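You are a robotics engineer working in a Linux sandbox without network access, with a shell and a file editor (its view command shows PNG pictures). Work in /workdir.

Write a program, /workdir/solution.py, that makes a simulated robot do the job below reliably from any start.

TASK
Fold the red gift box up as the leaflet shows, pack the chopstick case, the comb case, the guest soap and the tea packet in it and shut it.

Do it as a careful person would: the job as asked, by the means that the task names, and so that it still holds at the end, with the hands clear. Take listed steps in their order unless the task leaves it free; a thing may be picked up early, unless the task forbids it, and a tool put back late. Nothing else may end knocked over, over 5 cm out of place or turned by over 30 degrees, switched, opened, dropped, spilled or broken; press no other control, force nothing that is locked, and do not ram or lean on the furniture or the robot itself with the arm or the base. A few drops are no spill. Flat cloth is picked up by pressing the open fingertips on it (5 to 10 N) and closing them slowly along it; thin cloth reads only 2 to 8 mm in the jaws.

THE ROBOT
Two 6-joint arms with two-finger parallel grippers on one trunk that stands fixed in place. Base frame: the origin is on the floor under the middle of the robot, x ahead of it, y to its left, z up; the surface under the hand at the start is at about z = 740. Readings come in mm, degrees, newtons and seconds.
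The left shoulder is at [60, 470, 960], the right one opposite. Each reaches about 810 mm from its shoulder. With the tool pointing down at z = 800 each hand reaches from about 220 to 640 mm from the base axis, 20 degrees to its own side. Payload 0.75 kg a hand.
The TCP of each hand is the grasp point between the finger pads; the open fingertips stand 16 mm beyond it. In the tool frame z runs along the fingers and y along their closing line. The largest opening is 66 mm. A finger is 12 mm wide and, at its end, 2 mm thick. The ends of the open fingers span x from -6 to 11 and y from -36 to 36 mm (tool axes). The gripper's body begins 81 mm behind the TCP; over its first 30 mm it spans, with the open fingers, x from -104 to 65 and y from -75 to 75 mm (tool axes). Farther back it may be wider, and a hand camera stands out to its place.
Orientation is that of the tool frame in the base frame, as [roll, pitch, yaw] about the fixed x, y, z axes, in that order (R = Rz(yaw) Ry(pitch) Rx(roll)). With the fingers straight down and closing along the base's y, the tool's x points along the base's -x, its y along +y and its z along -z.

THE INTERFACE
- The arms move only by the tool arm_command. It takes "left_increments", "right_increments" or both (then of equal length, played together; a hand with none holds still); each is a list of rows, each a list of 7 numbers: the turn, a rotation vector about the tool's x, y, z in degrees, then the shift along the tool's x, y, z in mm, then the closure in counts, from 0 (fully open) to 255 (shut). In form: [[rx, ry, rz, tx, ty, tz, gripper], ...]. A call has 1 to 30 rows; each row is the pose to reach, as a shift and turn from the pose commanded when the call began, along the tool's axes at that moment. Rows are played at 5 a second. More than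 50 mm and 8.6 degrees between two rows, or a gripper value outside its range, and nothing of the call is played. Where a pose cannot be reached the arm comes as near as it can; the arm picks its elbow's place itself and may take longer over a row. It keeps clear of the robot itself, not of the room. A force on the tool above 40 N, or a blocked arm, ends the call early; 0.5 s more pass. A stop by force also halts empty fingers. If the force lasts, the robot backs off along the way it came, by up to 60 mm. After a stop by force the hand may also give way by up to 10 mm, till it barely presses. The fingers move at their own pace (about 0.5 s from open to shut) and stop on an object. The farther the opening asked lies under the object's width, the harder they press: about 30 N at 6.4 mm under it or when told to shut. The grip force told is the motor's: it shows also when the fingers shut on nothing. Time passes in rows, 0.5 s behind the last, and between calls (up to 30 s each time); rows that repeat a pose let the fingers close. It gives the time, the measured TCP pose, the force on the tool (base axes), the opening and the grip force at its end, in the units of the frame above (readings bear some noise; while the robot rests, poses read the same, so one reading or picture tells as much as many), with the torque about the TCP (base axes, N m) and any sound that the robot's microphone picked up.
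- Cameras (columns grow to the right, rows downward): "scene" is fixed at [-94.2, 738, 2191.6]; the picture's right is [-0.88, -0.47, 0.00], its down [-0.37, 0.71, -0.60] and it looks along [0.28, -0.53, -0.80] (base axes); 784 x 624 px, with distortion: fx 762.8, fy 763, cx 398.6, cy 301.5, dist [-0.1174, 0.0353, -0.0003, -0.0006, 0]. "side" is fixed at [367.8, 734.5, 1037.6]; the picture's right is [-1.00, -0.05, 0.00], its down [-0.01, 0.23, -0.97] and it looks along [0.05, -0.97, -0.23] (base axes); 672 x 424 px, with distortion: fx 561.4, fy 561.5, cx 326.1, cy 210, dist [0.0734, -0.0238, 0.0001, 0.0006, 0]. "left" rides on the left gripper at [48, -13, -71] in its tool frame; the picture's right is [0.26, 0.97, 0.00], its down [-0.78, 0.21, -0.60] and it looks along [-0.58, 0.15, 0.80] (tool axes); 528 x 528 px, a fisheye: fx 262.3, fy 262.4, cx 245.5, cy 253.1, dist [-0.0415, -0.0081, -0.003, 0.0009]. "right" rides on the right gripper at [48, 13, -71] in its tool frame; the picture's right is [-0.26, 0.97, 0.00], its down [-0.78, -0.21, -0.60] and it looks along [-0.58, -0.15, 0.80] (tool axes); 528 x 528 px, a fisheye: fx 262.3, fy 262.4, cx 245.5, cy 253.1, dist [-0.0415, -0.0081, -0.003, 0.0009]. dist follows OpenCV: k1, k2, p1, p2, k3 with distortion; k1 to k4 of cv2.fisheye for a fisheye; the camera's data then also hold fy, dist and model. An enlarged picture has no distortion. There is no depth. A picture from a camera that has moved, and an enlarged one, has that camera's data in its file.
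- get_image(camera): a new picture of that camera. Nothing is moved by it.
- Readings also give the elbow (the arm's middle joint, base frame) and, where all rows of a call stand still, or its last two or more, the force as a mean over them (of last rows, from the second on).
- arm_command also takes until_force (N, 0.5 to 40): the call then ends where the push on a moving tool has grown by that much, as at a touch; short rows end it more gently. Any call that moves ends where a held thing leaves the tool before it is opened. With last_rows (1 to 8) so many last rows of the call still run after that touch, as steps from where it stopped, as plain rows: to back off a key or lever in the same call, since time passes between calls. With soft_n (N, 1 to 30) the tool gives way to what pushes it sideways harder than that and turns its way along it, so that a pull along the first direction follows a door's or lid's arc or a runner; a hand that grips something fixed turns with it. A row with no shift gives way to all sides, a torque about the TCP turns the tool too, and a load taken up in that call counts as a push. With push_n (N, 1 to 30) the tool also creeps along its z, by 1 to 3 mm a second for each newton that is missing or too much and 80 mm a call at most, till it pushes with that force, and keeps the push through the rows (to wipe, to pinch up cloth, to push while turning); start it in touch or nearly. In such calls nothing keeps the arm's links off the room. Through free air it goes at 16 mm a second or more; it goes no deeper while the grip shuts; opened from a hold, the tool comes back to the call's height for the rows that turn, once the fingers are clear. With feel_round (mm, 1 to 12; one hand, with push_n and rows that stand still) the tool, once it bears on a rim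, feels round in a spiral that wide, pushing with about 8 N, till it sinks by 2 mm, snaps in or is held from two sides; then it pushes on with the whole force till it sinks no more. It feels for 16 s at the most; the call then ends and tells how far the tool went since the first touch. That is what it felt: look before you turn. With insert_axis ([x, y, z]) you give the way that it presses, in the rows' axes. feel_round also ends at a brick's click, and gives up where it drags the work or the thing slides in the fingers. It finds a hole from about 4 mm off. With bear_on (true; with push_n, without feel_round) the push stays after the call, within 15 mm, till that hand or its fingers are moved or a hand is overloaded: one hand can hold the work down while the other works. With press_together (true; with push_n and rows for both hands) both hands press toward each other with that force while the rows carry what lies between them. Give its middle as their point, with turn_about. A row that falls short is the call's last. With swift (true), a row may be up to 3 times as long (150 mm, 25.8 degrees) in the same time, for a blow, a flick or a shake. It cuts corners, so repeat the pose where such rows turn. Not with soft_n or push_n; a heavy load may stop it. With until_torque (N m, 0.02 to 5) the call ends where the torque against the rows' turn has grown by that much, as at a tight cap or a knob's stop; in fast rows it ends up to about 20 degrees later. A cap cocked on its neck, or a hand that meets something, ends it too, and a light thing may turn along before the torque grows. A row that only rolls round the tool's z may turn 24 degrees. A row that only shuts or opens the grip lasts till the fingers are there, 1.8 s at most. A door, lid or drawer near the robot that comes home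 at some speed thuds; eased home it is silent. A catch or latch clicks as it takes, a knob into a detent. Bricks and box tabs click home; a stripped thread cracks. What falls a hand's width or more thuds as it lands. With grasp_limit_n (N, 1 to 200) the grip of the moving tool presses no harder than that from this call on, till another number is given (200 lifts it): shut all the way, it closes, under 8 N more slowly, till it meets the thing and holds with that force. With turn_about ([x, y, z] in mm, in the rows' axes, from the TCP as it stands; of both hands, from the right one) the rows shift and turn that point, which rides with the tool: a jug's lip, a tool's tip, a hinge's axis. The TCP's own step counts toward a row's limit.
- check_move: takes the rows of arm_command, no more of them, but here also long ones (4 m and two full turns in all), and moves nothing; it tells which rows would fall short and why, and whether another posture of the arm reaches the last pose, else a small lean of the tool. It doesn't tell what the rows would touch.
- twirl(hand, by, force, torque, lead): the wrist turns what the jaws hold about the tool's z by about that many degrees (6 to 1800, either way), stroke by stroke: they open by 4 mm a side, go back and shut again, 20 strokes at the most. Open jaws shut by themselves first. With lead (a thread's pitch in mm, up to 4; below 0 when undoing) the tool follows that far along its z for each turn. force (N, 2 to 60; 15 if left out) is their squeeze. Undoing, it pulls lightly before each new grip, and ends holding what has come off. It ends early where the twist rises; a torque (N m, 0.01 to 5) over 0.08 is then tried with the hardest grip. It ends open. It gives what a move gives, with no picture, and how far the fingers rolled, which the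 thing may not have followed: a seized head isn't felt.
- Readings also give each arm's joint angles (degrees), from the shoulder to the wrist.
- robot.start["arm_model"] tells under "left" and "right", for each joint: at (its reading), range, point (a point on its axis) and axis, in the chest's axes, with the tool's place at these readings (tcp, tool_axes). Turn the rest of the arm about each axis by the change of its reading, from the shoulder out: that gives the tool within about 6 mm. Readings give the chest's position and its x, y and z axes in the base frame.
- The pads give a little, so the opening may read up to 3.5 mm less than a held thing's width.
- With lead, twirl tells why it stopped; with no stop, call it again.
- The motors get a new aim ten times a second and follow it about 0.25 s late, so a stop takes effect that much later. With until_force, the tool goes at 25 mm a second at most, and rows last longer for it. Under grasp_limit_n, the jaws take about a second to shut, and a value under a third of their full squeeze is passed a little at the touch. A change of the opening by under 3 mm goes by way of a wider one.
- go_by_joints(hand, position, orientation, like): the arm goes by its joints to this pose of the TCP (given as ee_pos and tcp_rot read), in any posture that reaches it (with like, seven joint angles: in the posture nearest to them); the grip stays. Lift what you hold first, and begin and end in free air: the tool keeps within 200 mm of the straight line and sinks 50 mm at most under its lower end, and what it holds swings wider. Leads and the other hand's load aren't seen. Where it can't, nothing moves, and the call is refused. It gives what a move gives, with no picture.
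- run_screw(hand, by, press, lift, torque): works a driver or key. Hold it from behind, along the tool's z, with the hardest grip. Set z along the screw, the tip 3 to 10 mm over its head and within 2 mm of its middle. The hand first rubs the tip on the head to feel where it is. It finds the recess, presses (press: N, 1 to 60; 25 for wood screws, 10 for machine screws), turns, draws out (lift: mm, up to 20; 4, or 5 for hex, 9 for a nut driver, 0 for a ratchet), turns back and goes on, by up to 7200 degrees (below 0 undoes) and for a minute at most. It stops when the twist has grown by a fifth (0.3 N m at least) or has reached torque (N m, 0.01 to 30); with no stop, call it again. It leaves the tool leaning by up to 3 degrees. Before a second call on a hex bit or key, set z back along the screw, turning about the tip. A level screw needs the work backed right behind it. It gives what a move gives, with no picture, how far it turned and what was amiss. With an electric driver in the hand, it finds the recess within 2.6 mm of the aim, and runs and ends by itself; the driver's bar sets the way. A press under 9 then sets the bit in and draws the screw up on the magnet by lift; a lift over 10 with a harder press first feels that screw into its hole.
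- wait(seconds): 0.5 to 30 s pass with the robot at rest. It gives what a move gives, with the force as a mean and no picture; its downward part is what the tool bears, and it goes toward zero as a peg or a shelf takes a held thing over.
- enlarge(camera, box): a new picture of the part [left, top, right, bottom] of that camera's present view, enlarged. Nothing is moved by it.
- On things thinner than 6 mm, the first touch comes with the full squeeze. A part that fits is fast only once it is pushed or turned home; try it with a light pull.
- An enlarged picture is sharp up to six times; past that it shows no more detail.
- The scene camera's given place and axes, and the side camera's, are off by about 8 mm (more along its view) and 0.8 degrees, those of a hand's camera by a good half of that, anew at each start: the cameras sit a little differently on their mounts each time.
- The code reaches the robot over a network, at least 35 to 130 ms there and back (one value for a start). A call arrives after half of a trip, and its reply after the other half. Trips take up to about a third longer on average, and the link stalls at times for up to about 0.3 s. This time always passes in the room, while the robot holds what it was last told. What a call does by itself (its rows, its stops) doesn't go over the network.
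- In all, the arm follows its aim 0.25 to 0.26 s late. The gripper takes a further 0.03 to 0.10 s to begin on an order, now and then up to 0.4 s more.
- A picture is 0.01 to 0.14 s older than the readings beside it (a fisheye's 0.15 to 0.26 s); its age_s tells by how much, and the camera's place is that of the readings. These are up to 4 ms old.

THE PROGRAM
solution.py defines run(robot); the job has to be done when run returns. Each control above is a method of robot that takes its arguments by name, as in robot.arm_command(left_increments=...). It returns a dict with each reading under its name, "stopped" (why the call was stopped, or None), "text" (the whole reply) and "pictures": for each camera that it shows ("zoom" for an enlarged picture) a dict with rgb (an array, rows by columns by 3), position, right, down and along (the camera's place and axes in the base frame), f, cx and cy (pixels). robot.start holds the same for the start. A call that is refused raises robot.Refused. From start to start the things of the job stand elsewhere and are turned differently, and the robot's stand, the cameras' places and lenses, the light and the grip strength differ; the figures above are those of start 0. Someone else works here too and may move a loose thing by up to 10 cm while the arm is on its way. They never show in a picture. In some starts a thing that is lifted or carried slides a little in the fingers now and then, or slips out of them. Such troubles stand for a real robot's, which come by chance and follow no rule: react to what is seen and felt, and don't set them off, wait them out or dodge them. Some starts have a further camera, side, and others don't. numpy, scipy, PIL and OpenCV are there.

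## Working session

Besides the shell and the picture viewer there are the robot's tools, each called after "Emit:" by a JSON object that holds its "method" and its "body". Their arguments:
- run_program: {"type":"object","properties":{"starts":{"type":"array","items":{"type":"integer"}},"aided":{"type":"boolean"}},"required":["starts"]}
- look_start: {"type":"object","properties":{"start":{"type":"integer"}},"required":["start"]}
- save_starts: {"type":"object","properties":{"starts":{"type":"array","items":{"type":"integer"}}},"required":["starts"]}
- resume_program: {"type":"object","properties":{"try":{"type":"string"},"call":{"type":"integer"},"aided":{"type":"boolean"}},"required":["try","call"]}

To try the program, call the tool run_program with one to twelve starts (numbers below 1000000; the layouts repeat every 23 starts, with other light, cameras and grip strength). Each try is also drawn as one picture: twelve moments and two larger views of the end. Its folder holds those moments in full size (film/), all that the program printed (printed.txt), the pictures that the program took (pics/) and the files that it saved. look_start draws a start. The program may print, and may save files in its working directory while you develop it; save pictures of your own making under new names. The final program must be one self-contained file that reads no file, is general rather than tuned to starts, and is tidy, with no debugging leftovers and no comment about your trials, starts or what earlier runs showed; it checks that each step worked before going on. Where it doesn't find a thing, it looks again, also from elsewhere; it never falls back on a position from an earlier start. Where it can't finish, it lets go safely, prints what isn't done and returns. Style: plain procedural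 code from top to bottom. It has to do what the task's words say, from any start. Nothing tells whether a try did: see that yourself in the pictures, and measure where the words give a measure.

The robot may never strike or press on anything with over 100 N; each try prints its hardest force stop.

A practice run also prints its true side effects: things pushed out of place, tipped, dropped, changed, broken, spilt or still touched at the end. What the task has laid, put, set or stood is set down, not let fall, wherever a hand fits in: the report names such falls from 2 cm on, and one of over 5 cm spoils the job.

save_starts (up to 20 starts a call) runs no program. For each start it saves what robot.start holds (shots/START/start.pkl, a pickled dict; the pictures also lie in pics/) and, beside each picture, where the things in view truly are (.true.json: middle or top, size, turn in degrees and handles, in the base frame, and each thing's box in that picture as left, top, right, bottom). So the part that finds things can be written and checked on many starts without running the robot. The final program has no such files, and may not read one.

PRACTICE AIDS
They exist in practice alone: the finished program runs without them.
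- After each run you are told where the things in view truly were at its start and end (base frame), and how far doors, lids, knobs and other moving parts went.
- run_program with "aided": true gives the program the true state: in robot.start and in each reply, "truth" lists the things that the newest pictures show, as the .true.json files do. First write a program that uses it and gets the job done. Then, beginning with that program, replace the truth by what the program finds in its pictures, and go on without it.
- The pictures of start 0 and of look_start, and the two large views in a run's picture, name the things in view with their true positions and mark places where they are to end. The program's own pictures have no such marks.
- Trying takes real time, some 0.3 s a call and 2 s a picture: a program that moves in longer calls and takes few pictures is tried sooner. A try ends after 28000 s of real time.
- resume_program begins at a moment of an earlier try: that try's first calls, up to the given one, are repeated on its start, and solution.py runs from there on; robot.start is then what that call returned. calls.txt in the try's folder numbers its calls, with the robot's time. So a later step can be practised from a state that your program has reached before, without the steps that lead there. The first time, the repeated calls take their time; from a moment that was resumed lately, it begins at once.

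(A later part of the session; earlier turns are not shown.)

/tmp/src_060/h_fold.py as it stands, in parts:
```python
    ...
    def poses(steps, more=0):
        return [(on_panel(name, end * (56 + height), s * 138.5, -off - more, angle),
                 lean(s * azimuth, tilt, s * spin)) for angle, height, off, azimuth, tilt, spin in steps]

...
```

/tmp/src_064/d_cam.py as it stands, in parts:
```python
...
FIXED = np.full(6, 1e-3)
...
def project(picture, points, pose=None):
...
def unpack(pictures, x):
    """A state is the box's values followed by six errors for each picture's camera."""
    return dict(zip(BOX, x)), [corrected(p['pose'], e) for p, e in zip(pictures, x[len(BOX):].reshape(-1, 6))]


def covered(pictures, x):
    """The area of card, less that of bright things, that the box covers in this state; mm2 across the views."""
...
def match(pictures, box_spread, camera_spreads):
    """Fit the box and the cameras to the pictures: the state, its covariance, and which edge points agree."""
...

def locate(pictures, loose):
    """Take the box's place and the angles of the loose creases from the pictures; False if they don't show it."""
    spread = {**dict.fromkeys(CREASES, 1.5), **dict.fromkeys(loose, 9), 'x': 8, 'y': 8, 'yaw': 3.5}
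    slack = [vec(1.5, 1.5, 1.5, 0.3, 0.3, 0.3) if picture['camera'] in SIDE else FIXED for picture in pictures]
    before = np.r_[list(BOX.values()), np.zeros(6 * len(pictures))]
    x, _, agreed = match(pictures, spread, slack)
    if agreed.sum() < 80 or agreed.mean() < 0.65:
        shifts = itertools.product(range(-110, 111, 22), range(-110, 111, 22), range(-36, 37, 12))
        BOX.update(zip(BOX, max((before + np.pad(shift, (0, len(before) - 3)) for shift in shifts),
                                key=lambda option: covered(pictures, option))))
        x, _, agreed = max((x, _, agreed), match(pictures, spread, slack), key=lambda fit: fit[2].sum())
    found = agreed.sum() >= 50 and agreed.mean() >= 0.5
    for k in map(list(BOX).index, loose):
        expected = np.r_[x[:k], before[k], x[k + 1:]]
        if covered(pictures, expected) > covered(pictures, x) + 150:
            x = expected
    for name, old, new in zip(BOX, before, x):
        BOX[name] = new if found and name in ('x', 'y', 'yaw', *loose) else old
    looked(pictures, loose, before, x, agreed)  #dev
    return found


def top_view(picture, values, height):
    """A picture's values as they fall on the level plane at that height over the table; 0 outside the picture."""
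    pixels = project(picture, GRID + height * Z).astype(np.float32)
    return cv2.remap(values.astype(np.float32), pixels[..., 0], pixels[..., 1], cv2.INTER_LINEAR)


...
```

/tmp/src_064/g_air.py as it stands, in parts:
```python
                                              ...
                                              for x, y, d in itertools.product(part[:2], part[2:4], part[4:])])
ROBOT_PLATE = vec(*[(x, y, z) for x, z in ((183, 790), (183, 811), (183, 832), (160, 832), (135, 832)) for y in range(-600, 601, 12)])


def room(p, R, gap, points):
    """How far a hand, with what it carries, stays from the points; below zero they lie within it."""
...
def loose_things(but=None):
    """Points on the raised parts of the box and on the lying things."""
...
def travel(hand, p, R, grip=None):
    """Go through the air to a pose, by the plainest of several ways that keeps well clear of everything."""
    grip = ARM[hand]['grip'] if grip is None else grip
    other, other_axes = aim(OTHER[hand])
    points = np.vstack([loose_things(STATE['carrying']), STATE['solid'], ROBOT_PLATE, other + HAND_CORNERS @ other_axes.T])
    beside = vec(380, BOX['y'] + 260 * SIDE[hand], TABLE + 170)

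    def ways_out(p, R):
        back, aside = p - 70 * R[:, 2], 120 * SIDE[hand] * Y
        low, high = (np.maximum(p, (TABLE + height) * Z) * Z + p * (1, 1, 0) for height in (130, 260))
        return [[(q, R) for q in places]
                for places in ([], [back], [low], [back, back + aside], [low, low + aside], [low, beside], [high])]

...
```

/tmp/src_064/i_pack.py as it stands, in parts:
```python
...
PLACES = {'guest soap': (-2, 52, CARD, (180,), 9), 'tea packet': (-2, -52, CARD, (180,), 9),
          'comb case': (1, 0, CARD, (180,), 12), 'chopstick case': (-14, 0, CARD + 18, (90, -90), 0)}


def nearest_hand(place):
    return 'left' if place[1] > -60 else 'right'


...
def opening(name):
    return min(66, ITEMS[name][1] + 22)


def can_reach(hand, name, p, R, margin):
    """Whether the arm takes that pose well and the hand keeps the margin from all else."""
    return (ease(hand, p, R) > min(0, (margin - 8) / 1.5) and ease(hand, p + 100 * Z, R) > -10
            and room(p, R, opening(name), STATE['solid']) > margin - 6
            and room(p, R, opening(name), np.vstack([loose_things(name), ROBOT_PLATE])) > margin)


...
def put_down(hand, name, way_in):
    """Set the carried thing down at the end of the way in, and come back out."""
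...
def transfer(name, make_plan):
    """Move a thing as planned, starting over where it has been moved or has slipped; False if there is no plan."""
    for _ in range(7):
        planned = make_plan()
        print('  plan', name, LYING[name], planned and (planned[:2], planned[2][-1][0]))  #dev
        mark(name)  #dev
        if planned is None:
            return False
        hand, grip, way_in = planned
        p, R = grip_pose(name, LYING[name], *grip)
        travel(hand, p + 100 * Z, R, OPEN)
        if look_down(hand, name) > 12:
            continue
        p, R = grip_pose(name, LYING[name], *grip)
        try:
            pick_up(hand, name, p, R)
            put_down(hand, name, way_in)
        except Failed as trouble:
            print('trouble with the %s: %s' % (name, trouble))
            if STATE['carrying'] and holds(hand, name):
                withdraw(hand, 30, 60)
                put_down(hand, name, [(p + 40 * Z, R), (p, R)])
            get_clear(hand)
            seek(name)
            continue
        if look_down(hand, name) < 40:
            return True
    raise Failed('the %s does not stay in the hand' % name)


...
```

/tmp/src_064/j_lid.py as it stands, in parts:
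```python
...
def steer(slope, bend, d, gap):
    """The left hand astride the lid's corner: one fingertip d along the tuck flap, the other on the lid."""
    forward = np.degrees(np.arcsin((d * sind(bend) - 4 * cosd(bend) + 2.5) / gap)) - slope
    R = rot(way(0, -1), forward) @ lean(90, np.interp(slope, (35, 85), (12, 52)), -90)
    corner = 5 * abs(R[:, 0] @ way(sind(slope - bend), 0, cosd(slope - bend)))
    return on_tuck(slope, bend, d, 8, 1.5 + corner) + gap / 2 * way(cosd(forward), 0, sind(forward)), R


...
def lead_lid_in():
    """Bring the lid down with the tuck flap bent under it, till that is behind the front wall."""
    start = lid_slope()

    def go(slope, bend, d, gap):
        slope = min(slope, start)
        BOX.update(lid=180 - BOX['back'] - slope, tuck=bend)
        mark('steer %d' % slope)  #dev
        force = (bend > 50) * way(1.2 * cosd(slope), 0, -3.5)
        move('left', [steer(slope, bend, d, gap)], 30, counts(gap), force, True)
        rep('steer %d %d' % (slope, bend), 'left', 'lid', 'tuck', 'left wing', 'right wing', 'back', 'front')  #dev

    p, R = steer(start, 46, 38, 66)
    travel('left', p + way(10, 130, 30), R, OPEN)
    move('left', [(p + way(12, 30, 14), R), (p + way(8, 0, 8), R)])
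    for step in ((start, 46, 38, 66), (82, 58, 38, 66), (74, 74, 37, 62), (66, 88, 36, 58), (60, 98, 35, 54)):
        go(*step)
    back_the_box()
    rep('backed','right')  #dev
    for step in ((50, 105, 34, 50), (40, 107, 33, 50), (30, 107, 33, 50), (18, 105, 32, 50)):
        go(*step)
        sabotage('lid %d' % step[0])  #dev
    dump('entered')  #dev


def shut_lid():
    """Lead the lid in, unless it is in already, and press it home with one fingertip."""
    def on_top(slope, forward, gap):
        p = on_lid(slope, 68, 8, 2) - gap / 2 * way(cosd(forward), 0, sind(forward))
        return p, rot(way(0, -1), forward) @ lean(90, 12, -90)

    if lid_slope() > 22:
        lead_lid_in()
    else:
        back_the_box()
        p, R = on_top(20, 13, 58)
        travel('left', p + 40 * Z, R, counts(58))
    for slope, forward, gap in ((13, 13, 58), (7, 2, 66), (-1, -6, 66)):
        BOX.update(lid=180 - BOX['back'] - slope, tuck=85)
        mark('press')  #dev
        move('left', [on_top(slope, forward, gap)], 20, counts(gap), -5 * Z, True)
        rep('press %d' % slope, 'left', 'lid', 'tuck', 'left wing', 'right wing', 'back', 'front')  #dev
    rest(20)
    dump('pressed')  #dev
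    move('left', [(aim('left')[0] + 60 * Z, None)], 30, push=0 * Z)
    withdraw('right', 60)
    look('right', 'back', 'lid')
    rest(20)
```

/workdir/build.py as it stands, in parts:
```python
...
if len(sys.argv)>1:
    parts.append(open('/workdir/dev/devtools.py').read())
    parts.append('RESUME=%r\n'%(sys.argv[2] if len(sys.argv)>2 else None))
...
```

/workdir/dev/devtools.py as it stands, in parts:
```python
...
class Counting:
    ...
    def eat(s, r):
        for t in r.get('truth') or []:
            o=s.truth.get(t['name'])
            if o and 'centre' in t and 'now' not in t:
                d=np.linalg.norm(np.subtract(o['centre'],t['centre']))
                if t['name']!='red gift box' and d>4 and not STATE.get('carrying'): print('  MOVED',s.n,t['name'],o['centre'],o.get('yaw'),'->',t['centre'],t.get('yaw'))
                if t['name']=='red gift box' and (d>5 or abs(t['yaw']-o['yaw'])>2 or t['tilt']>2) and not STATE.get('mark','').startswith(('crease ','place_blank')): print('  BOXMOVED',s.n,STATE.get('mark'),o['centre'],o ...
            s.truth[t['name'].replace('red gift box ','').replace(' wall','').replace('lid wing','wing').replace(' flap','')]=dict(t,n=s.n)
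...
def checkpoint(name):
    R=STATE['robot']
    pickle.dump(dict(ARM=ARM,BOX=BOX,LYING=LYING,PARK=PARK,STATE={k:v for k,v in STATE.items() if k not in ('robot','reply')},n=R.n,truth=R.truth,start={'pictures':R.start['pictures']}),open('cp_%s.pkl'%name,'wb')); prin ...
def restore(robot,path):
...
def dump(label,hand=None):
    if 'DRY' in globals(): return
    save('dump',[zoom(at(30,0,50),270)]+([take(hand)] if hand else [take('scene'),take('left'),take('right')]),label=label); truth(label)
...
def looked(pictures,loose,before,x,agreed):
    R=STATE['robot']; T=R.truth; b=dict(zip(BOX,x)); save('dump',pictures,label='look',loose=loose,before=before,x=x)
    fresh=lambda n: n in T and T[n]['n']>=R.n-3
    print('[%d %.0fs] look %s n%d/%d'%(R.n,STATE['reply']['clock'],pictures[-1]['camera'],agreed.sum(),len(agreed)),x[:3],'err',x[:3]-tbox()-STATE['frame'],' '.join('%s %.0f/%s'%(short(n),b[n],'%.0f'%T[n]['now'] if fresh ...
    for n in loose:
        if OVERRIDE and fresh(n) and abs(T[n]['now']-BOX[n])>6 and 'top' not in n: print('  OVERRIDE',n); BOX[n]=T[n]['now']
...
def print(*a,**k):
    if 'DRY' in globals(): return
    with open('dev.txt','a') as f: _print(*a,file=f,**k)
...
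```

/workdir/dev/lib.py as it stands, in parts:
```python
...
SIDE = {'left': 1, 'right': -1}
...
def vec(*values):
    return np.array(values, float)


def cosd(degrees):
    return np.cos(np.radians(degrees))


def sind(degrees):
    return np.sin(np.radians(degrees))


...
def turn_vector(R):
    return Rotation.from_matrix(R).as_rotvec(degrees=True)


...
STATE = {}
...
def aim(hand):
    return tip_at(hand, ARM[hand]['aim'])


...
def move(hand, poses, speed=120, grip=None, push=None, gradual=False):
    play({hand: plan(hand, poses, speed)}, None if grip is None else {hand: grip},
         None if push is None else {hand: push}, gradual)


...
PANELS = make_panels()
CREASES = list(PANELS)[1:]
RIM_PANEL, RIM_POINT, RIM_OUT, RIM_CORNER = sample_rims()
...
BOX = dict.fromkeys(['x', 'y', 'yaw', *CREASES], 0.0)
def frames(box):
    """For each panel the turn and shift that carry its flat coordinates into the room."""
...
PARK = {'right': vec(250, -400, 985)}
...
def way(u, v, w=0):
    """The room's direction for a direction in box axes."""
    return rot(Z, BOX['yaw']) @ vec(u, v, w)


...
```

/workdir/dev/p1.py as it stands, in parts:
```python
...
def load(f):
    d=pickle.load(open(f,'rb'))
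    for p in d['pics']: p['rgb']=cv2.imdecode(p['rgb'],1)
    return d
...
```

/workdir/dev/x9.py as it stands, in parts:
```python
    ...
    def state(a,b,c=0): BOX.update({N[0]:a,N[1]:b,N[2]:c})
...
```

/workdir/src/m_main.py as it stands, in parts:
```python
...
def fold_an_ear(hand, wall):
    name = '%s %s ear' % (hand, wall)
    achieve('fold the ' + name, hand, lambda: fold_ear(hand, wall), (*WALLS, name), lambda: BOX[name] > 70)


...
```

```bash
cd /workdir; grep -h -E 'STOPPED|trouble' runs/06[0-4]*/dev.txt | cut -c1-150 | sed 's/[0-9]\+/N/g' | sort | uniq -c | sort -rn | head; grep -v 'knurled' runs/064_start83/dev.txt | grep -E 'plan comb|trouble|STOPPED' | head -8 | cut -c1-200; cat src/a_kin.py | head -40; cat dry.py | head -60
```

```text
     11 STOPPED N stopped in row N (left hand): the held thing left the tool; the commanded pose is now the measured one
      8 STOPPED N stopped in row N (right hand): the force on the tool passed its limit at N N (the readings are from after the stop); the commanded pose i
      7 trouble with the comb case: stopped in row N (right hand): the force on the tool passed its limit at N N (the readings are from after the stop); the 
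      1 trouble with the tea packet: the jaws did not close on it
      1 trouble with the comb case: the jaws did not close on it
      1 STOPPED N stopped in row N (right hand): the held thing left the tool; the commanded pose is now the measured one
  plan comb case [ 286.  -520.5   75. ] (('right', (180, 0, -8)), array([338. , -28.5, 746.5]))
STOPPED 478 stopped in row 3 (right hand): the force on the tool passed its limit at 40 N (the readings are from after the stop); the commanded pose is now the measured one
trouble with the comb case: stopped in row 3 (right hand): the force on the tool passed its limit at 40 N (the readings are from after the stop); the commanded pose is now the measured one
  plan comb case [ 285.5 -522.    74.5] (('right', (180, 0, -8)), array([338. , -28.5, 746.5]))
STOPPED 489 stopped in row 3 (right hand): the force on the tool passed its limit at 40 N (the readings are from after the stop); the commanded pose is now the measured one
trouble with the comb case: stopped in row 3 (right hand): the force on the tool passed its limit at 40 N (the readings are from after the stop); the commanded pose is now the measured one
  plan comb case [ 286.  -521.5   76. ] (('right', (180, 0, -8)), array([338. , -28.5, 746.5]))
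STOPPED 500 stopped in row 3 (right hand): the force on the tool passed its limit at 40 N (the readings are from after the stop); the commanded pose is now the measured one
import itertools
import re

import numpy as np
import cv2
from scipy.ndimage import binary_erosion, map_coordinates
from scipy.optimize import least_squares
from scipy.spatial.transform import Rotation

# ---------------------------------------------------------------- geometry

X, Y, Z = np.eye(3)
TABLE, TABLE_EDGE = 740.0, 212
SIDE = {'left': 1, 'right': -1}
OTHER = {'left': 'right', 'right': 'left'}
TIP = np.array([3.1, 0.0, 16.0])
FLANGE = np.array([[0, 0, 1], [0, 1, 0], [-1, 0, 0.0]])
LINKS = np.array([[0, 0, 0], [59.55, 0, 300], [200, 0, 0], [100, 0, 0], [104.7, 0, 0], [95, 0, 0]])
LIMITS = np.array([[-175, 175], [-104, 70], [2, 178], [-175, 175], [-105, 126], [-175, 175.0]])


class Failed(Exception):
    """A step that could not be done."""


class Stopped(Failed):
    """A move that the robot ended early."""


def vec(*values):
    return np.array(values, float)


def cosd(degrees):
    return np.cos(np.radians(degrees))


def sind(degrees):
    return np.sin(np.radians(degrees))

"""Dry run of solution.py against a kinematics-only stand-in: crashes, reach, clearances. usage: dry.py start [panels]"""
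import sys,os,pickle,runpy,json,glob,numpy as np
from scipy.spatial.transform import Rotation as Rot
sys.path.insert(0,'/workdir/dev'); import geo,cv2
os.makedirs('/tmp/dry',exist_ok=True); os.chdir('/tmp/dry')
G=runpy.run_path('/workdir/solution.py'); G=G['run'].__globals__
start=int(sys.argv[1]) if len(sys.argv)>1 else 11
class Fake:
    class Refused(Exception): pass
    def __init__(s):
        s.start=pickle.load(open(f'/workdir/shots/{start}/start.pkl','rb')); s.t=0; s.last=dict(s.start)
        s.start['truth']=json.load(open(f'/workdir/shots/{start}/pics/000_scene.true.json'))['things']
    def reply(s,dt):
        s.t+=dt; r=dict(s.last,clock=s.t,text='',stopped=None,truth=[])
        for h,a in G['ARM'].items():
            q=a['aim']; p,R=G['chain'](h,q)[:2]; k=-G['SIDE'][h]
            r[h+'_ee_pos']=p.tolist(); r[h+'_tcp_rot']=Rot.from_matrix(R).as_euler('xyz',degrees=True).tolist()
            j=q*[k,1,1,k,1,k]; r[h+'_joint angles']=[j[0],j[1],0,*j[2:]]; r[h+'_finger_gap']=G['ITEMS'][G['STATE']['carrying']][1] if G['STATE']['carrying'] else 66*(1-a['grip']/255)
        return r
    def arm_command(s,**k):
        for h in ('left','right'):
            rows=k.get(h+'_increments')
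            if rows:
                n=len(rows); assert n<=30; a=np.vstack([np.zeros(7),rows])
                assert np.linalg.norm(np.diff(a[:,3:6],axis=0),axis=1).max()<50
        return s.reply(n*0.2+0.6)
    def wait(s,seconds): return s.reply(seconds)
    def go_by_joints(s,hand,position,orientation,like=None):
        G['ARM'][hand]['aim']=G['solve_joints'](hand,np.array(position),Rot.from_euler('xyz',orientation,degrees=True).as_matrix(),np.array([0,0,90,0,60,0]))
        return s.reply(2.4)
    def get_image(s,camera): s.t+=2; return dict(text='',pictures={camera:dict(s.start['pictures'][camera])})
    def enlarge(s,camera,box): s.t+=2; return dict(text='',pictures={'zoom':dict(s.start['pictures'][camera])})
f=Fake(); WORST={}; JR={}; SH=[]
play=G['play']
def hands_now(qs): return {h:(*G['tip_at'](h,qs[h]),66*(1-G['ARM'][h]['grip']/255)) for h in qs}
KEEP=np.zeros((640,1280),np.uint8)
def sweep(m):
    if 'k' not in sys.argv[2:] or m in ('','take_bearings','place_blank') or m in G['ITEMS'] or m=='pack': return
    for n in geo.names:
        if n in geo.FIX or n=='leaflet': continue
        R,t=geo.POSE[n]; P=geo.G[n]@R.T+t; lim=740+24
        lo,hi=P[P[:,2]<lim],P[P[:,2]>=lim]
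        if not len(lo): continue
        pts=[*lo]+[a+(b-a)*(lim-a[2])/(b[2]-a[2]) for a in lo for b in hi]
        px=np.int32([[640-p[1],800-p[0]] for p in pts]); cv2.fillConvexPoly(KEEP,cv2.convexHull(px),255)
def checked(rows,grips=None,*a,**k):
    ARM=G['ARM']; m=G['STATE'].get('mark','')
    for h,g in (grips or {}).items(): ARM[h]['grip']=g
    last={h:ARM[h]['aim'] for h in ARM}
    N=max(len(r) for r in rows.values())
    for i in range(N):
        if G['STATE'].get('blend'): n,a0,a1=G['STATE']['blend']; G['BOX'][n]=a0+(a1-a0)*(i+1)/N
        qs={h:(rows[h][min(i,len(rows[h])-1)] if h in rows else ARM[h]['aim']) for h in ARM}
        for key,d in geo.clear(G['BOX'],hands_now(qs),20).items():
            if key[0][1:] in ('fp','fm') and (key[1]=='table' or key[1] in G['PANELS']) and ('f' not in sys.argv[2:] or {'L':'left','R':'right'}[key[0][0]] not in rows): continue
            if key[1] in G['PANELS'] and d>5: continue
            w=WORST.setdefault(m,{}); w[key]=min(w.get(key,99),d)
        sweep(m)
        for h in rows:
            JR.setdefault(m,{}).setdefault(h,[]).append(np.r_[qs[h],np.abs(qs[h]-last[h]).max()])
```

```bash
cd /workdir; python3 - <<'E'
def sub(f,a,b):
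    s=open(f).read(); assert s.count(a)==1,(f,a,s.count(a)); open(f,'w').write(s.replace(a,b))
g='src/g_air.py'
sub(g,'''ROBOT_PLATE = vec(*[(x, y, z) for x, z in ((183, 790), (183, 811), (183, 832), (160, 832), (135, 832)) for y in range(-600, 601, 12)])
''','''# the plate that carries the arms, and the wall along the table's right side
FIXTURES = vec(*[(x, y, z) for x, z in ((183, 790), (183, 811), (183, 832), (160, 832), (135, 832))
                 for y in range(-600, 601, 12)],
               *itertools.product(range(150, 751, 15), [-624], range(745, 1100, 15)))
''')
sub(g,"ROBOT_PLATE, other","FIXTURES, other")
i='src/i_pack.py'
sub(i,'''            and room(p, R, opening(name), np.vstack([loose_things(name), ROBOT_PLATE])) > margin)
''','''            and room(p, R, opening(name), np.vstack([loose_things(name), FIXTURES])) > margin
            and all(np.linalg.norm(p - p0) > 30 or np.linalg.norm(turn_vector(R @ R0.T)) > 14 for p0, R0 in BLOCKED))
''')
sub(i,'''

def nearest_hand(''','''# the grips on whose way the hand has run into something
BLOCKED = []


def nearest_hand(''')
sub(i,'''(90, -90), 0)}
# the grips''','''(90, -90), 0)}
# the grips''')
sub(i,'''                put_down(hand, name, [(p + 40 * Z, R), (p, R)])
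''','''                put_down(hand, name, [(p + 40 * Z, R), (p, R)])
            elif not STATE['carrying'] and 'force' in str(trouble):
                BLOCKED.append((p, R))
''')
d='src/d_cam.py'
s=open(d).read()
a=s.index("def locate("); b=s.index("def top_view(")
s=s[:a]+'''def with_angle(x, name, angle):
    return np.where(np.arange(len(x)) == list(BOX).index(name), angle, x)


def rim_contrast(pictures, x, name):
    """How much the last picture's brightness changes across a panel's free edges in this state."""
    (box, poses), picture = unpack(pictures, x), pictures[-1]
    (R, t), (_, point, axis, _) = frames(box)[name], PANELS[name]
    own = (RIM_PANEL == list(PANELS).index(name)) & (np.linalg.norm(np.cross(RIM_POINT - vec(*point, 0), axis), axis=1) > 12)
    pixels, ahead = (project(picture, (RIM_POINT[own] + k * np.cross(RIM_OUT[own], Z)) @ R.T + t, poses[-1]) for k in (0, 1))
    normals = (ahead - pixels)[:, ::-1] * (1, -1) / np.linalg.norm(ahead - pixels, axis=1)[:, None]
    light = np.log(cv2.GaussianBlur(picture['rgb'][..., 0].astype(np.float32), (0, 0), 0.7) + 3)
    inner, outer = (map_coordinates(light, (pixels + k * normals).T[::-1], order=1) for k in (-2, 2))
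    return np.minimum(np.abs(inner - outer), 0.25).mean()


def locate(pictures, loose):
    """Take the box's place and the angles of the loose creases from the pictures; False if they don't show it."""
    def area(state):
        return covered(pictures, state)

    def fit_from(state):
        BOX.update(zip(BOX, state))
        return match(pictures, spread, slack)[::2]

    spread = {**dict.fromkeys(CREASES, 1.5), **dict.fromkeys(loose, 9), 'x': 8, 'y': 8, 'yaw': 3.5}
    slack = [vec(1.5, 1.5, 1.5, 0.3, 0.3, 0.3) if picture['camera'] in SIDE else FIXED for picture in pictures]
    before = np.r_[list(BOX.values()), np.zeros(6 * len(pictures))]
    x, agreed = fit_from(before)
    if agreed.sum() < 80 or agreed.mean() < 0.65:
        shifts = itertools.product(range(-110, 111, 22), range(-110, 111, 22), range(-36, 37, 12))
        moved = max((before + np.pad(shift, (0, len(before) - 3)) for shift in shifts), key=area)
        x, agreed = max((x, agreed), fit_from(moved), key=lambda fit: fit[1].sum())
    for name in loose:
        expected = with_angle(x, name, before[list(BOX).index(name)])
        swung = max((with_angle(x, name, angle) for angle in range(0, 111, 10)), key=area)
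        if area(swung) > max(area(x), area(expected)) + 1000:
            x, agreed = fit_from(swung)
        elif area(expected) > area(x) + 150:
            x = expected
        if name.endswith('ear'):
            # an ear lies within the box's outline at most angles, so its own edges have to tell
            options = [with_angle(x, name, angle) for angle in range(0, 121, 5)]
            least = max(map(area, options)) - 250
            x = max((option for option in options if area(option) > least),
                    key=lambda option: rim_contrast(pictures, option, name))
    found = agreed.sum() >= 50 and agreed.mean() >= 0.5
    for name, old, new in zip(BOX, before, x):
        BOX[name] = new if found and name in ('x', 'y', 'yaw', *loose) else old
    looked(pictures, loose, before, x, agreed)  #dev
    return found


'''+s[b:]
open(d,'w').write(s)
E
sed -n 1,12p src/i_pack.py; python3 build.py dev/y2.py; cat > dev/t1.py <<'E'
"""offline regression of locate on stored looks: t1.py pattern runs..."""
import sys; sys.path.insert(0,'/workdir/dev'); from p1 import *
from multiprocessing import Pool
def one(f):
    d=pickle.load(open(f,'rb'))
    if d['label']!='look' or not d['loose'] or not any(sys.argv[1] in n for n in d['loose']): return
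    d=load(f); BOX.update(zip(BOX,d['before'])); t0=time.process_time()
    ok=locate(d['pics'],d['loose']); old=dict(zip(BOX,d['x'])); out=[]
    for n in d['loose']:
        t=d['truth'].get(n,{}); tv=t.get('now',np.nan); fresh=t.get('n',0)>=d['n']-3
        if abs(BOX[n]-old[n])>4 or (abs(BOX[n]-tv)>8 and ('ear' in n or 'lid' in n)): out.append('%s new %.0f old %.0f true %.0f%s'%(n,BOX[n],old[n],tv,'' if fresh else '?'))
    return '%s %d %s %s %.1fs'%(f.split('/')[3],d['n'],ok,out,time.process_time()-t0) if out or not ok else ''
if __name__=='__main__':
    fs=sorted(sum([glob.glob('/workdir/runs/%s/dump_*.pkl'%r) for r in sys.argv[2:]],[]))
    with Pool(4) as p: r=[x for x in p.map(one,fs,4) if x is not None]
    print(len(r),'looks'); print('\n'.join(filter(None,r)))
E
nproc; time OMP_NUM_THREADS=1 python3 dev/t1.py '' '064*' '061*'
```

```text
# ---------------------------------------------------------------- picking and placing

# name: u and v in the box, the height it rests at, the directions that the hand may give it, how far off its middle it is held
PLACES = {'guest soap': (-2, 52, CARD, (180,), 9), 'tea packet': (-2, -52, CARD, (180,), 9),
          'comb case': (1, 0, CARD, (180,), 12), 'chopstick case': (-14, 0, CARD + 18, (90, -90), 0)}
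# the grips on whose way the hand has run into something
BLOCKED = []


def nearest_hand(place):
2
406 looks
061_start69 396 True ['right back ear new 85 old 90 true 87?'] 0.3s
061_start74 239 True ['lid new 14 old 14 true 2'] 0.4s
061_start74 630 True ['lid new 95 old 80 true 94'] 0.2s
061_start74 635 True ['lid new 94 old 81 true 94?'] 0.2s
061_start75 371 True ['right back ear new 85 old 90 true 86?'] 0.4s
061_start76 630 True ['lid new 94 old 83 true 91'] 0.2s
061_start76 635 True ['lid new 91 old 83 true 91?'] 0.2s
064_start81 378 True ['right back ear new 45 old 88 true 48?'] 0.3s
064_start89 700 True ['lid new 7 old 103 true 8'] 0.4s
064_start89 705 True ['back new 31 old 88 true 91?', 'lid new 88 old 91 true 8?'] 0.3s
064_start90 264 True ['left back ear new 75 old 88 true 75'] 0.3s
real	0m48.882s
user	1m33.981s
sys	0m1.837s
```

```bash
cd /workdir; python3 - <<'E'
def sub(f,a,b):
    s=open(f).read(); assert s.count(a)==1,(f,a,s.count(a)); open(f,'w').write(s.replace(a,b))
d='src/d_cam.py'
sub(d,'''    for name in loose:
        expected = with_angle(x, name, before[list(BOX).index(name)])
        swung = max((with_angle(x, name, angle) for angle in range(0, 111, 10)), key=area)
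        if area(swung) > max(area(x), area(expected)) + 1000:
            x, agreed = fit_from(swung)
        elif area(expected) > area(x) + 150:
''','''    swung = max((with_angle(x, name, angle) for name in loose for angle in range(0, 111, 10)), key=area, default=x)
    if area(swung) > area(x) + 1000:
        x, agreed = fit_from(swung)
    for name in loose:
        expected = with_angle(x, name, before[list(BOX).index(name)])
        if area(expected) > area(x) + 150:
''')
sub('src/m_main.py',"lambda: BOX[name] > 70)","lambda: BOX[name] > 78)")
j='src/j_lid.py'
sub(j,'''    """The left hand astride the lid's corner: one fingertip d along the tuck flap, the other on the lid."""
    forward = np.degrees(np.arcsin((d * sind(bend) - 4 * cosd(bend) + 2.5) / gap)) - slope
''','''    """The left hand astride the lid's corner: one fingertip d along the tuck flap, the other just over the lid."""
    over = np.interp(slope, (18, 50), (2.5, 9))
    over = np.interp(slope, (18, 50), (2.5, STATE.setdefault('over', 7 if int(STATE['robot'].n) % 2 else 11)))  #dev
    forward = np.degrees(np.arcsin((d * sind(bend) - 4 * cosd(bend) + over) / gap)) - slope
''')
sub(j,"    move('left', [(aim('left')[0] + 60 * Z, None)], 30, push=0 * Z)\n","    move('left', [(aim('left')[0] + 60 * Z, None)], 30, push=0 * Z)\n    move('left', [(aim('left')[0] + way(0, 30, 80), None)])\n")
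sub(j,"    dump('entered')  #dev\n","    dump('entered'); print('over', STATE['over'])  #dev\n")
s=open('dev/devtools.py').read()
s=s.replace("if t['name']!='red gift box' and d>4","if t['name'] not in ('red gift box','knurled post') and d>4")
s=s.replace("PARK=PARK,STATE","PARK=PARK,BLOCKED=BLOCKED,STATE")
open('dev/devtools.py','w').write(s)
E
python3 build.py dev/y2.py; OMP_NUM_THREADS=1 python3 dev/t1.py '' '064*' '061*'; sed -n 60,200p dry.py; ls dev/*.py | tr '\n' ' '
```

```text
406 looks
061_start69 396 True ['right back ear new 85 old 90 true 87?'] 0.5s
061_start74 239 True ['lid new 14 old 14 true 2'] 0.3s
061_start74 630 True ['lid new 95 old 80 true 94'] 0.2s
061_start74 635 True ['lid new 94 old 81 true 94?'] 0.2s
061_start75 371 True ['right back ear new 85 old 90 true 86?'] 0.3s
061_start76 630 True ['lid new 94 old 83 true 91'] 0.2s
061_start76 635 True ['lid new 91 old 83 true 91?'] 0.1s
064_start81 378 True ['right back ear new 45 old 88 true 48?'] 0.3s
064_start89 700 True ['lid new 7 old 103 true 8'] 0.4s
064_start89 705 True ['lid new 14 old 91 true 8?'] 0.3s
064_start90 264 True ['left back ear new 75 old 88 true 75'] 0.3s
            JR.setdefault(m,{}).setdefault(h,[]).append(np.r_[qs[h],np.abs(qs[h]-last[h]).max()])
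        last=qs
    return play(rows,grips,*a,**k)
G['play']=checked
def snap(label,*a,**k):
    im=geo.draw(G['BOX'],hands_now({h:G['ARM'][h]['aim'] for h in G['ARM']}),views=((180,90),(-90,0),(180,0)),scale=0.7,size=(270,260)); cv2.putText(im,str(label),(5,18),0,.6,(0,0,0),1); SH.append(im)
for n in ('truth','checkpoint','rep','repf','calibrated'): G[n]=lambda *a,**k:None
G['snap']=snap
G['take']=G['zoom']=lambda *c:None
G['locate']=lambda *a:True
TH={t['name']:t for t in f.start['truth']}
for fn in glob.glob(f'/workdir/shots/{start}/pics/*.true.json'): TH.update({t['name']:t for t in json.load(open(fn))['things']})
def cal():
    b=TH['red gift box']; G['BOX'].update(x=b['centre'][0],y=b['centre'][1],yaw=b['yaw']+90); return [None]*23
G['calibrate_all']=cal
G['note_moves']=lambda p:None
G['find_item']=lambda n,p,near=None,strict=True: G['LYING'][n].copy() if n in G['LYING'] else np.array([*TH[n]['centre'][:2],TH[n]['yaw']],float)
def survey(p):
    dy=50*(max(TH[n]['centre'][1] for n in G['ITEMS'] if n in TH)>255)
    P=[(x+r*np.cos(a),295+dy+r*np.sin(a),z) for x in (325,415) for r in (20,) for a in np.arange(0,6.28,.4) for z in range(748,830,12)]
    P+=[(x,y+dy,z) for x in range(518,568,12) for y in range(214,406,6) for z in range(748,892,12)]
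    P+=[(655+(z-740)*0.3,y,z) for y in range(-290,200,8) for z in range(748,970,12)]+[(x,-625,z) for x in range(236,780,8) for z in range(748,970,12)]
    G['STATE']['solid']=np.array(P,float)
    if dy:
        for n in ('post1','post2','board'): geo.put(n,np.eye(3),np.array([0,dy,0.]))
G['survey']=survey
G['holds']=lambda *a:True
tr=G['transfer']
def transfer(name,mp):
    def m():
        r=mp(); print('   plan',G['STATE']['phase'],name,G['LYING'][name],r and (r[:2],r[2][-1][0])) if not r or G['STATE']['phase']!='pack_things' or r[1]!=(0,0,0) and r[1]!=(180,0,0) else 0; return r
    return tr(name,m)
G['transfer']=transfer
if 'p' in sys.argv[2:]:
    def jumpto(): G['BOX'].update(x=345,y=-25,yaw=0,front=85,back=85,**{h+' '+n:90 for h in G['SIDE'] for n in ('outer','top','inner','front ear','back ear')})
    def place1(): G['slide_box'](G['FIRST_PLACE']); [G['look'](h) for h in G['SIDE']]; jumpto(); [G['look'](h) for h in G['SIDE']]
    G['JOB']=(G['take_bearings'],G['clear_the_way'],place1,G['pack_things'])
G['DRY']=True
try: G['run'](f); import time; print('dry ok, time',round(f.t),'cpu',round(time.process_time()))
finally:
    for m in JR:
        if 'p' in sys.argv[2:] and not any(d<2 and b not in G['PANELS'] and b!='table' for (a,b),d in WORST.get(m,{}).items()): continue
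        print(m,' '.join('%s/%s:%.0f'%(a,b.replace(' ',''),d) for (a,b),d in WORST.get(m,{}).items()),end='')
        for h,q in JR[m].items():
            q=np.array(q); w=[t for t,c in (('SH %d'%q[:,1].max(),q[:,1].max()>60),('ELBOW %d'%q[:,2].min(),q[:,2].min()<40),('PITCH %d'%q[:,4].min(),q[:,4].min()<27),('PITCH %d'%q[:,4].max(),q[:,4].max()>118),('SPIN %d'%np.abs(q[:,5]).max(),np.abs(q[:,5]).max()>160),('ROLL %d'%np.abs(q[:,3]).max(),np.abs(q[:,3]).max()>150),('STEP %d'%q[:,6].max(),q[:,6].max()>13)) if c]
            if w: print('  !!',h,*w,end='')
        print()
    if 'k' in sys.argv[2:]: cv2.imwrite('/workdir/pics/keep.png',KEEP)
    if SH:
        if len(SH)%2: SH.append(SH[0]*0)
        cv2.imwrite('/workdir/pics/g.png',np.vstack([np.hstack(SH[i:i+2]) for i in range(0,len(SH),2)]))
dev/b1.py dev/b2.py dev/b3.py dev/b4.py dev/b5.py dev/b6.py dev/b7.py dev/base0.py dev/best.py dev/box.py dev/cam.py dev/conf.py dev/devtools.py dev/e1.py dev/e2.py dev/e3.py dev/geo.py dev/items.py dev/kin.py dev/lg.py dev/lib.py dev/lifts.py dev/m.py dev/mv.py dev/p1.py dev/p2.py dev/p3.py dev/p4.py dev/p5.py dev/p6.py dev/p7.py dev/pr.py dev/q1.py dev/q2.py dev/q3.py dev/q4.py dev/q5.py dev/q6.py dev/q7.py dev/q8.py dev/q9.py dev/r1.py dev/r2.py dev/rolls.py dev/s1.py dev/s2.py dev/s3.py dev/s4.py dev/s5.py dev/stiff.py dev/t1.py dev/t2.py dev/t3.py dev/t4.py dev/t5.py dev/t6.py dev/t7.py dev/tl.py dev/vd.py dev/x1.py dev/x1_grasp_pitch.py dev/x2.py dev/x3.py dev/x4.py dev/x4_fork.py dev/x5.py dev/x6.py dev/x7.py dev/x8.py dev/x9.py dev/y1.py dev/y2.py dev/z1.py 
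```

```bash
cd /workdir; python3 dry.py 14 2>&1 | tail -50 | cut -c1-230
```

```text
   plan clear_the_way guest soap [573. 113. -30.] (('left', (180, 8, 0, 12)), array([279., 165., 745.]))
   plan pack_things comb case [ 288. -518.   76.] (('right', (0, 0, 8)), array([334. , -25. , 746.5]))
   plan pack_things chopstick case [342. 232. 162.] (('left', (180, 16, 8)), array([331. , -25. , 764.5]))
DONE 945 cpu 13
dry ok, time 945 cpu 13
guest soap Lrail/board:18  !! left SH 63 ELBOW 30 SPIN 162
place_blank 
raise_right_flap 
crease 
crease front Lrail/plate:15  !! right PITCH 24 STEP 19
crease back   !! right SH 60 PITCH 20 STEP 27  !! left SH 60
raise_back Rrail/table:17
raise_front Rrail/plate:10
fold_left_ears 
left back ear Ldummy/board:18 Lwrist/board:5 Lrail/table:15 Lrail/board:13  !! left PITCH 25
left front ear Lfish/plate:14
raise_left_flap 
lock_left_side 
under 
outer   !! right SPIN 164
roll Lrail/Rrail:8
fold_right_ears Lrail/Rrail:18
right back ear Rrail/rightinner:4
right front ear   !! right PITCH 26
lock_right_side   !! right SPIN 168
bring_near Rrail/lid:-10 Rrail/rightwing:-10 Rwrist/lid:-17 Rwrist/tuck:-13 Rfish/lid:-22 Rwrist/rightwing:1 Rfish/rightwing:-11
tea packet 
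comb case 
chopstick case Lfp/post1:15 Lrail/post2:16 Lrail/lid:4
fold_tuck 
fold_left_wing Lrail/board:6
fold_right_wing Lfish/leftwing:3
close_box Lfish/leftwing:3 Lrail/board:20
steer 96 
steer 82 
steer 74 
steer 66 
steer 60 
steer 50 
steer 40 
steer 30 
steer 18 
press 
```

Emit:
{"method": "run_program", "body": {"starts": [81,83,84,86,89,90,82,92,93,94,95,97], "aided": true}}

```text
start 81: the program ran to its end; ended at 1366 s after 741 calls; force stops 0; side effects: none; picture: runs/065_start81/film.png
truly, at the start (base frame, mm): red gift box middle [349.0, -140.0, 741.0], turned -58.0 degrees; chopstick case middle [331.0, 254.0, 748.0], turned -126.0 degrees; red gift box inside top [352.0, -138.0, 742.0], turned -58.0 degrees; comb case middle [529.0, -472.0, 748.0], turned 103.0 degrees; guest soap middle [525.0, 131.0, 749.0], turned 24.0 degrees; tea packet middle [389.0, -413.0, 749.0], turned 62.0 degrees; red gift box left back ear middle [354.0, 9.0, 741.0], turned to 0.0 degrees (shut 90.0, open 0.0); red gift box left lid wing middle [433.0, 47.0, 741.0], turned to 0.0 degrees (shut 90.0, open 0.0); red gift box left wall top middle [264.0, -4.0, 741.0], turned to 0.0 degrees (shut 90.0, open 0.0); red gift box left inner wall middle [248.0, 22.0, 741.0], turned to 0.0 degrees (shut 90.0, open 0.0); red gift box left outer wall middle [280.0, -30.0, 741.0], turned to 0.0 degrees (shut 90.0, open 0.0); red gift box back wall middle [420.0, -95.0, 741.0], turned to -0.0 degrees (shut 90.0, open 0.0); red gift box right inner wall middle [449.0, -302.0, 741.0], turned to 0.0 degrees (shut 90.0, open 0.0); red gift box right front ear middle [343.0, -288.0, 741.0], turned to -0.0 degrees (shut 90.0, open 0.0); red gift box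 lid middle [491.0, -51.0, 741.0], turned to -0.0 degrees (shut 90.0, open 0.0); red gift box right wall top middle [433.0, -276.0, 741.0], turned to 0.0 degrees (shut 90.0, open 0.0)
truly, at the end (base frame, mm): red gift box middle [237.0, -32.0, 741.0], turned -90.0 degrees; chopstick case middle [229.0, -35.0, 768.0], turned -90.0 degrees; red gift box inside top [241.0, -32.0, 742.0], turned -90.0 degrees; comb case middle [243.0, -32.0, 750.0], turned 0.0 degrees; guest soap middle [239.0, 22.0, 751.0], turned 180.0 degrees; tea packet middle [243.0, -86.0, 751.0], turned -178.0 degrees; red gift box right lid wing middle [244.0, -125.0, 836.0], turned to 87.2 degrees (shut 90.0, open 0.0); red gift box right wall top middle [237.0, -130.0, 798.0], turned to 90.0 degrees (shut 90.0, open 0.0); red gift box left lid wing middle [244.0, 62.0, 836.0], turned to 87.5 degrees (shut 90.0, open 0.0); red gift box right outer wall middle [237.0, -133.0, 770.0], turned to 89.5 degrees (shut 90.0, open 0.0); red gift box right inner wall middle [237.0, -127.0, 770.0], turned to 89.3 degrees (shut 90.0, open 0.0); red gift box right back ear middle [268.0, -130.0, 767.0], turned to 89.5 degrees (shut 90.0, open 0.0); red gift box right front ear middle [205.0, -130.0, 768.0], turned to 89.5 degrees (shut 90.0, open 0.0); red gift box left wall top middle [237.0, 67.0, 798.0], turned to 92.0 degrees (shut 90.0, open 0.0); red gift box tuck flap middle [210.0, -32.0, 888.0], turned to 67.7 degrees (shut 90.0, open 0.0); knurled post middle [325.0, 345.0, 780.0], turned 90.0 degrees
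truly, parts that move: red gift box left back ear turns from 90 (shut) to 0 (open) degrees: 0 at the start, -10.5 to 147.5 on the way, 89.5 at the end; red gift box left lid wing turns from 90 (shut) to 0 (open) degrees: 0 at the start, -13 to 147.1 on the way, 87.5 at the end; red gift box left wall top turns from 90 (shut) to 0 (open) degrees: 0 at the start, 0 to 130.2 on the way, 92 at the end; red gift box left inner wall turns from 90 (shut) to 0 (open) degrees: 0 at the start, 0 to 104 on the way, 87.3 at the end; red gift box left outer wall turns from 90 (shut) to 0 (open) degrees: 0 at the start, -0.1 to 91 on the way, 89.5 at the end; red gift box back wall turns from 90 (shut) to 0 (open) degrees: -0 at the start, -0.7 to 91.4 on the way, 91.3 at the end; red gift box right inner wall turns from 90 (shut) to 0 (open) degrees: 0 at the start, 0 to 105.4 on the way, 89.3 at the end; red gift box right front ear turns from 90 (shut) to 0 (open) degrees: -0 at the start, -11 to 147.2 on the way, 89.5 at the end
FAILED in close_box 737 Failed('could not shut the lid')

start 83: the program ran to its end; ended at 1348 s after 689 calls; force stops 0; side effects: none; picture: runs/065_start83/film.png
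truly, at the start (base frame, mm): red gift box middle [356.0, -157.0, 741.0], turned -120.0 degrees; chopstick case middle [342.0, 232.0, 748.0], turned 162.0 degrees; red gift box inside top [360.0, -159.0, 742.0], turned -120.0 degrees; comb case middle [288.0, -518.0, 748.0], turned 76.0 degrees; guest soap middle [573.0, 113.0, 749.0], turned -30.0 degrees; tea packet middle [578.0, -415.0, 749.0], turned 36.0 degrees; red gift box left front ear middle [346.0, -9.0, 741.0], turned to -0.0 degrees (shut 90.0, open 0.0); red gift box right back ear middle [367.0, -305.0, 741.0], turned to 0.0 degrees (shut 90.0, open 0.0); red gift box right outer wall middle [292.0, -269.0, 741.0], turned to 0.0 degrees (shut 90.0, open 0.0); red gift box front wall middle [284.0, -115.0, 741.0], turned to 0.0 degrees (shut 90.0, open 0.0); red gift box right wall top middle [276.0, -296.0, 741.0], turned to 0.0 degrees (shut 90.0, open 0.0); red gift box right inner wall middle [261.0, -322.0, 741.0], turned to 0.0 degrees (shut 90.0, open 0.0); red gift box right lid wing middle [447.0, -340.0, 741.0], turned to 0.0 degrees (shut 90.0, open 0.0); red gift box left outer wall middle [421.0, -44.0, 741.0], turned to 0.0 degrees (shut 90.0, open 0.0); red gift box back wall middle [430.0, -199.0, 741.0], turned to -0.0 degrees (shut 90.0, open 0.0); red gift box left wall top middle [436.0, -18.0, 741.0], turned to 0.0 degrees (shut 90.0, open 0.0)
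truly, at the end (base frame, mm): red gift box middle [278.0, -19.0, 741.0], turned -95.0 degrees; chopstick case middle [279.0, -20.0, 768.0], turned 84.0 degrees; red gift box inside top [282.0, -20.0, 742.0], turned -95.0 degrees; comb case middle [289.0, -17.0, 750.0], turned 176.0 degrees; guest soap middle [294.0, 44.0, 751.0], turned -9.0 degrees; tea packet middle [282.0, -72.0, 751.0], turned -4.0 degrees; knurled post middle [325.0, 345.0, 780.0], turned 90.0 degrees; red gift box left wall top middle [286.0, 79.0, 798.0], turned to 90.9 degrees (shut 90.0, open 0.0); red gift box right wall top middle [270.0, -118.0, 798.0], turned to 90.1 degrees (shut 90.0, open 0.0); knurled post middle [415.0, 345.0, 780.0], turned 90.0 degrees; red gift box left outer wall middle [287.0, 81.0, 770.0], turned to 89.5 degrees (shut 90.0, open 0.0); red gift box left lid wing middle [285.0, 73.0, 775.0], turned to 88.7 degrees (shut 90.0, open 0.0); red gift box left front ear middle [254.0, 82.0, 769.0], turned to 89.5 degrees (shut 90.0, open 0.0); red gift box left inner wall middle [286.0, 76.0, 770.0], turned to 88.7 degrees (shut 90.0, open 0.0); red gift box right back ear middle [300.0, -120.0, 767.0], turned to 89.5 degrees (shut 90.0, open 0.0); red gift box right outer wall middle [270.0, -120.0, 770.0], turned to 89.5 degrees (shut 90.0, open 0.0)
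truly, parts that move: red gift box left front ear turns from 90 (shut) to 0 (open) degrees: -0 at the start, -10.6 to 149.7 on the way, 89.5 at the end; red gift box right back ear turns from 90 (shut) to 0 (open) degrees: 0 at the start, -1.2 to 142.7 on the way, 89.5 at the end; red gift box right outer wall turns from 90 (shut) to 0 (open) degrees: 0 at the start, 0 to 90.4 on the way, 89.5 at the end; red gift box front wall turns from 90 (shut) to 0 (open) degrees: 0 at the start, 0 to 145.9 on the way, 88 at the end; red gift box right wall top turns from 90 (shut) to 0 (open) degrees: 0 at the start, 0 to 124.2 on the way, 90.1 at the end; red gift box right inner wall turns from 90 (shut) to 0 (open) degrees: 0 at the start, 0 to 104.9 on the way, 89.2 at the end; red gift box right lid wing turns from 90 (shut) to 0 (open) degrees: 0 at the start, 0 to 150 on the way, 89.3 at the end; red gift box left outer wall turns from 90 (shut) to 0 (open) degrees: 0 at the start, -0.1 to 90.7 on the way, 89.5 at the end
DONE 1348 cpu 36

start 84: the program ran to its end; ended at 980 s after 561 calls; force stops 0; side effects: none; picture: runs/065_start84/film.png
truly, at the start (base frame, mm): red gift box middle [353.0, -89.0, 741.0], turned -117.0 degrees; chopstick case middle [365.0, 226.0, 748.0], turned -161.0 degrees; red gift box inside top [357.0, -91.0, 742.0], turned -117.0 degrees; comb case middle [396.0, -340.0, 748.0], turned -140.0 degrees; guest soap middle [584.0, 107.0, 749.0], turned -59.0 degrees; tea packet middle [587.0, -325.0, 749.0], turned -44.0 degrees; red gift box left front ear middle [334.0, 58.0, 741.0], turned to -0.0 degrees (shut 90.0, open 0.0); red gift box left outer wall middle [411.0, 27.0, 741.0], turned to 0.0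 degrees (shut 90.0, open 0.0); red gift box left wall top middle [425.0, 54.0, 741.0], turned to 0.0 degrees (shut 90.0, open 0.0); red gift box left inner wall middle [439.0, 81.0, 741.0], turned to 0.0 degrees (shut 90.0, open 0.0); red gift box front wall middle [278.0, -51.0, 741.0], turned to 0.0 degrees (shut 90.0, open 0.0); red gift box left back ear middle [482.0, -16.0, 741.0], turned to 0.0 degrees (shut 90.0, open 0.0); red gift box right back ear middle [372.0, -236.0, 741.0], turned to 0.0 degrees (shut 90.0, open 0.0); red gift box right outer wall middle [295.0, -204.0, 741.0], turned to 0.0 degrees (shut 90.0, open 0.0); red gift box right wall top middle [281.0, -232.0, 741.0], turned to 0.0 degrees (shut 90.0, open 0.0); red gift box right inner wall middle [267.0, -259.0, 741.0], turned to 0.0 degrees (shut 90.0, open 0.0)
truly, at the end (base frame, mm): red gift box middle [348.0, -36.0, 741.0], turned -91.0 degrees; chopstick case middle [336.0, -39.0, 768.0], turned -90.0 degrees; red gift box inside top [352.0, -36.0, 742.0], turned -91.0 degrees; comb case middle [348.0, -33.0, 750.0], turned -2.0 degrees; guest soap middle [347.0, 22.0, 751.0], turned -4.0 degrees; tea packet middle [344.0, -88.0, 751.0], turned -1.0 degrees; red gift box tuck flap middle [417.0, -38.0, 933.0], turned to -0.0 degrees (shut 90.0, open 0.0); red gift box right lid wing middle [410.0, -151.0, 854.0], turned to 0.3 degrees (shut 90.0, open 0.0); red gift box lid middle [412.0, -37.0, 853.0], turned to 0.6 degrees (shut 90.0, open 0.0); red gift box front wall middle [290.0, -35.0, 769.0], turned to 85.8 degrees (shut 90.0, open 0.0); red gift box right wall top middle [346.0, -135.0, 798.0], turned to 89.5 degrees (shut 90.0, open 0.0); red gift box left wall top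 middle [350.0, 62.0, 798.0], turned to 91.3 degrees (shut 90.0, open 0.0); red gift box left lid wing middle [413.0, 76.0, 854.0], turned to 0.9 degrees (shut 90.0, open 0.0); red gift box right front ear middle [313.0, -134.0, 770.0], turned to 89.5 degrees (shut 90.0, open 0.0); red gift box left front ear middle [316.0, 63.0, 770.0], turned to 89.5 degrees (shut 90.0, open 0.0); red gift box right inner wall middle [346.0, -133.0, 770.0], turned to 90.9 degrees (shut 90.0, open 0.0)
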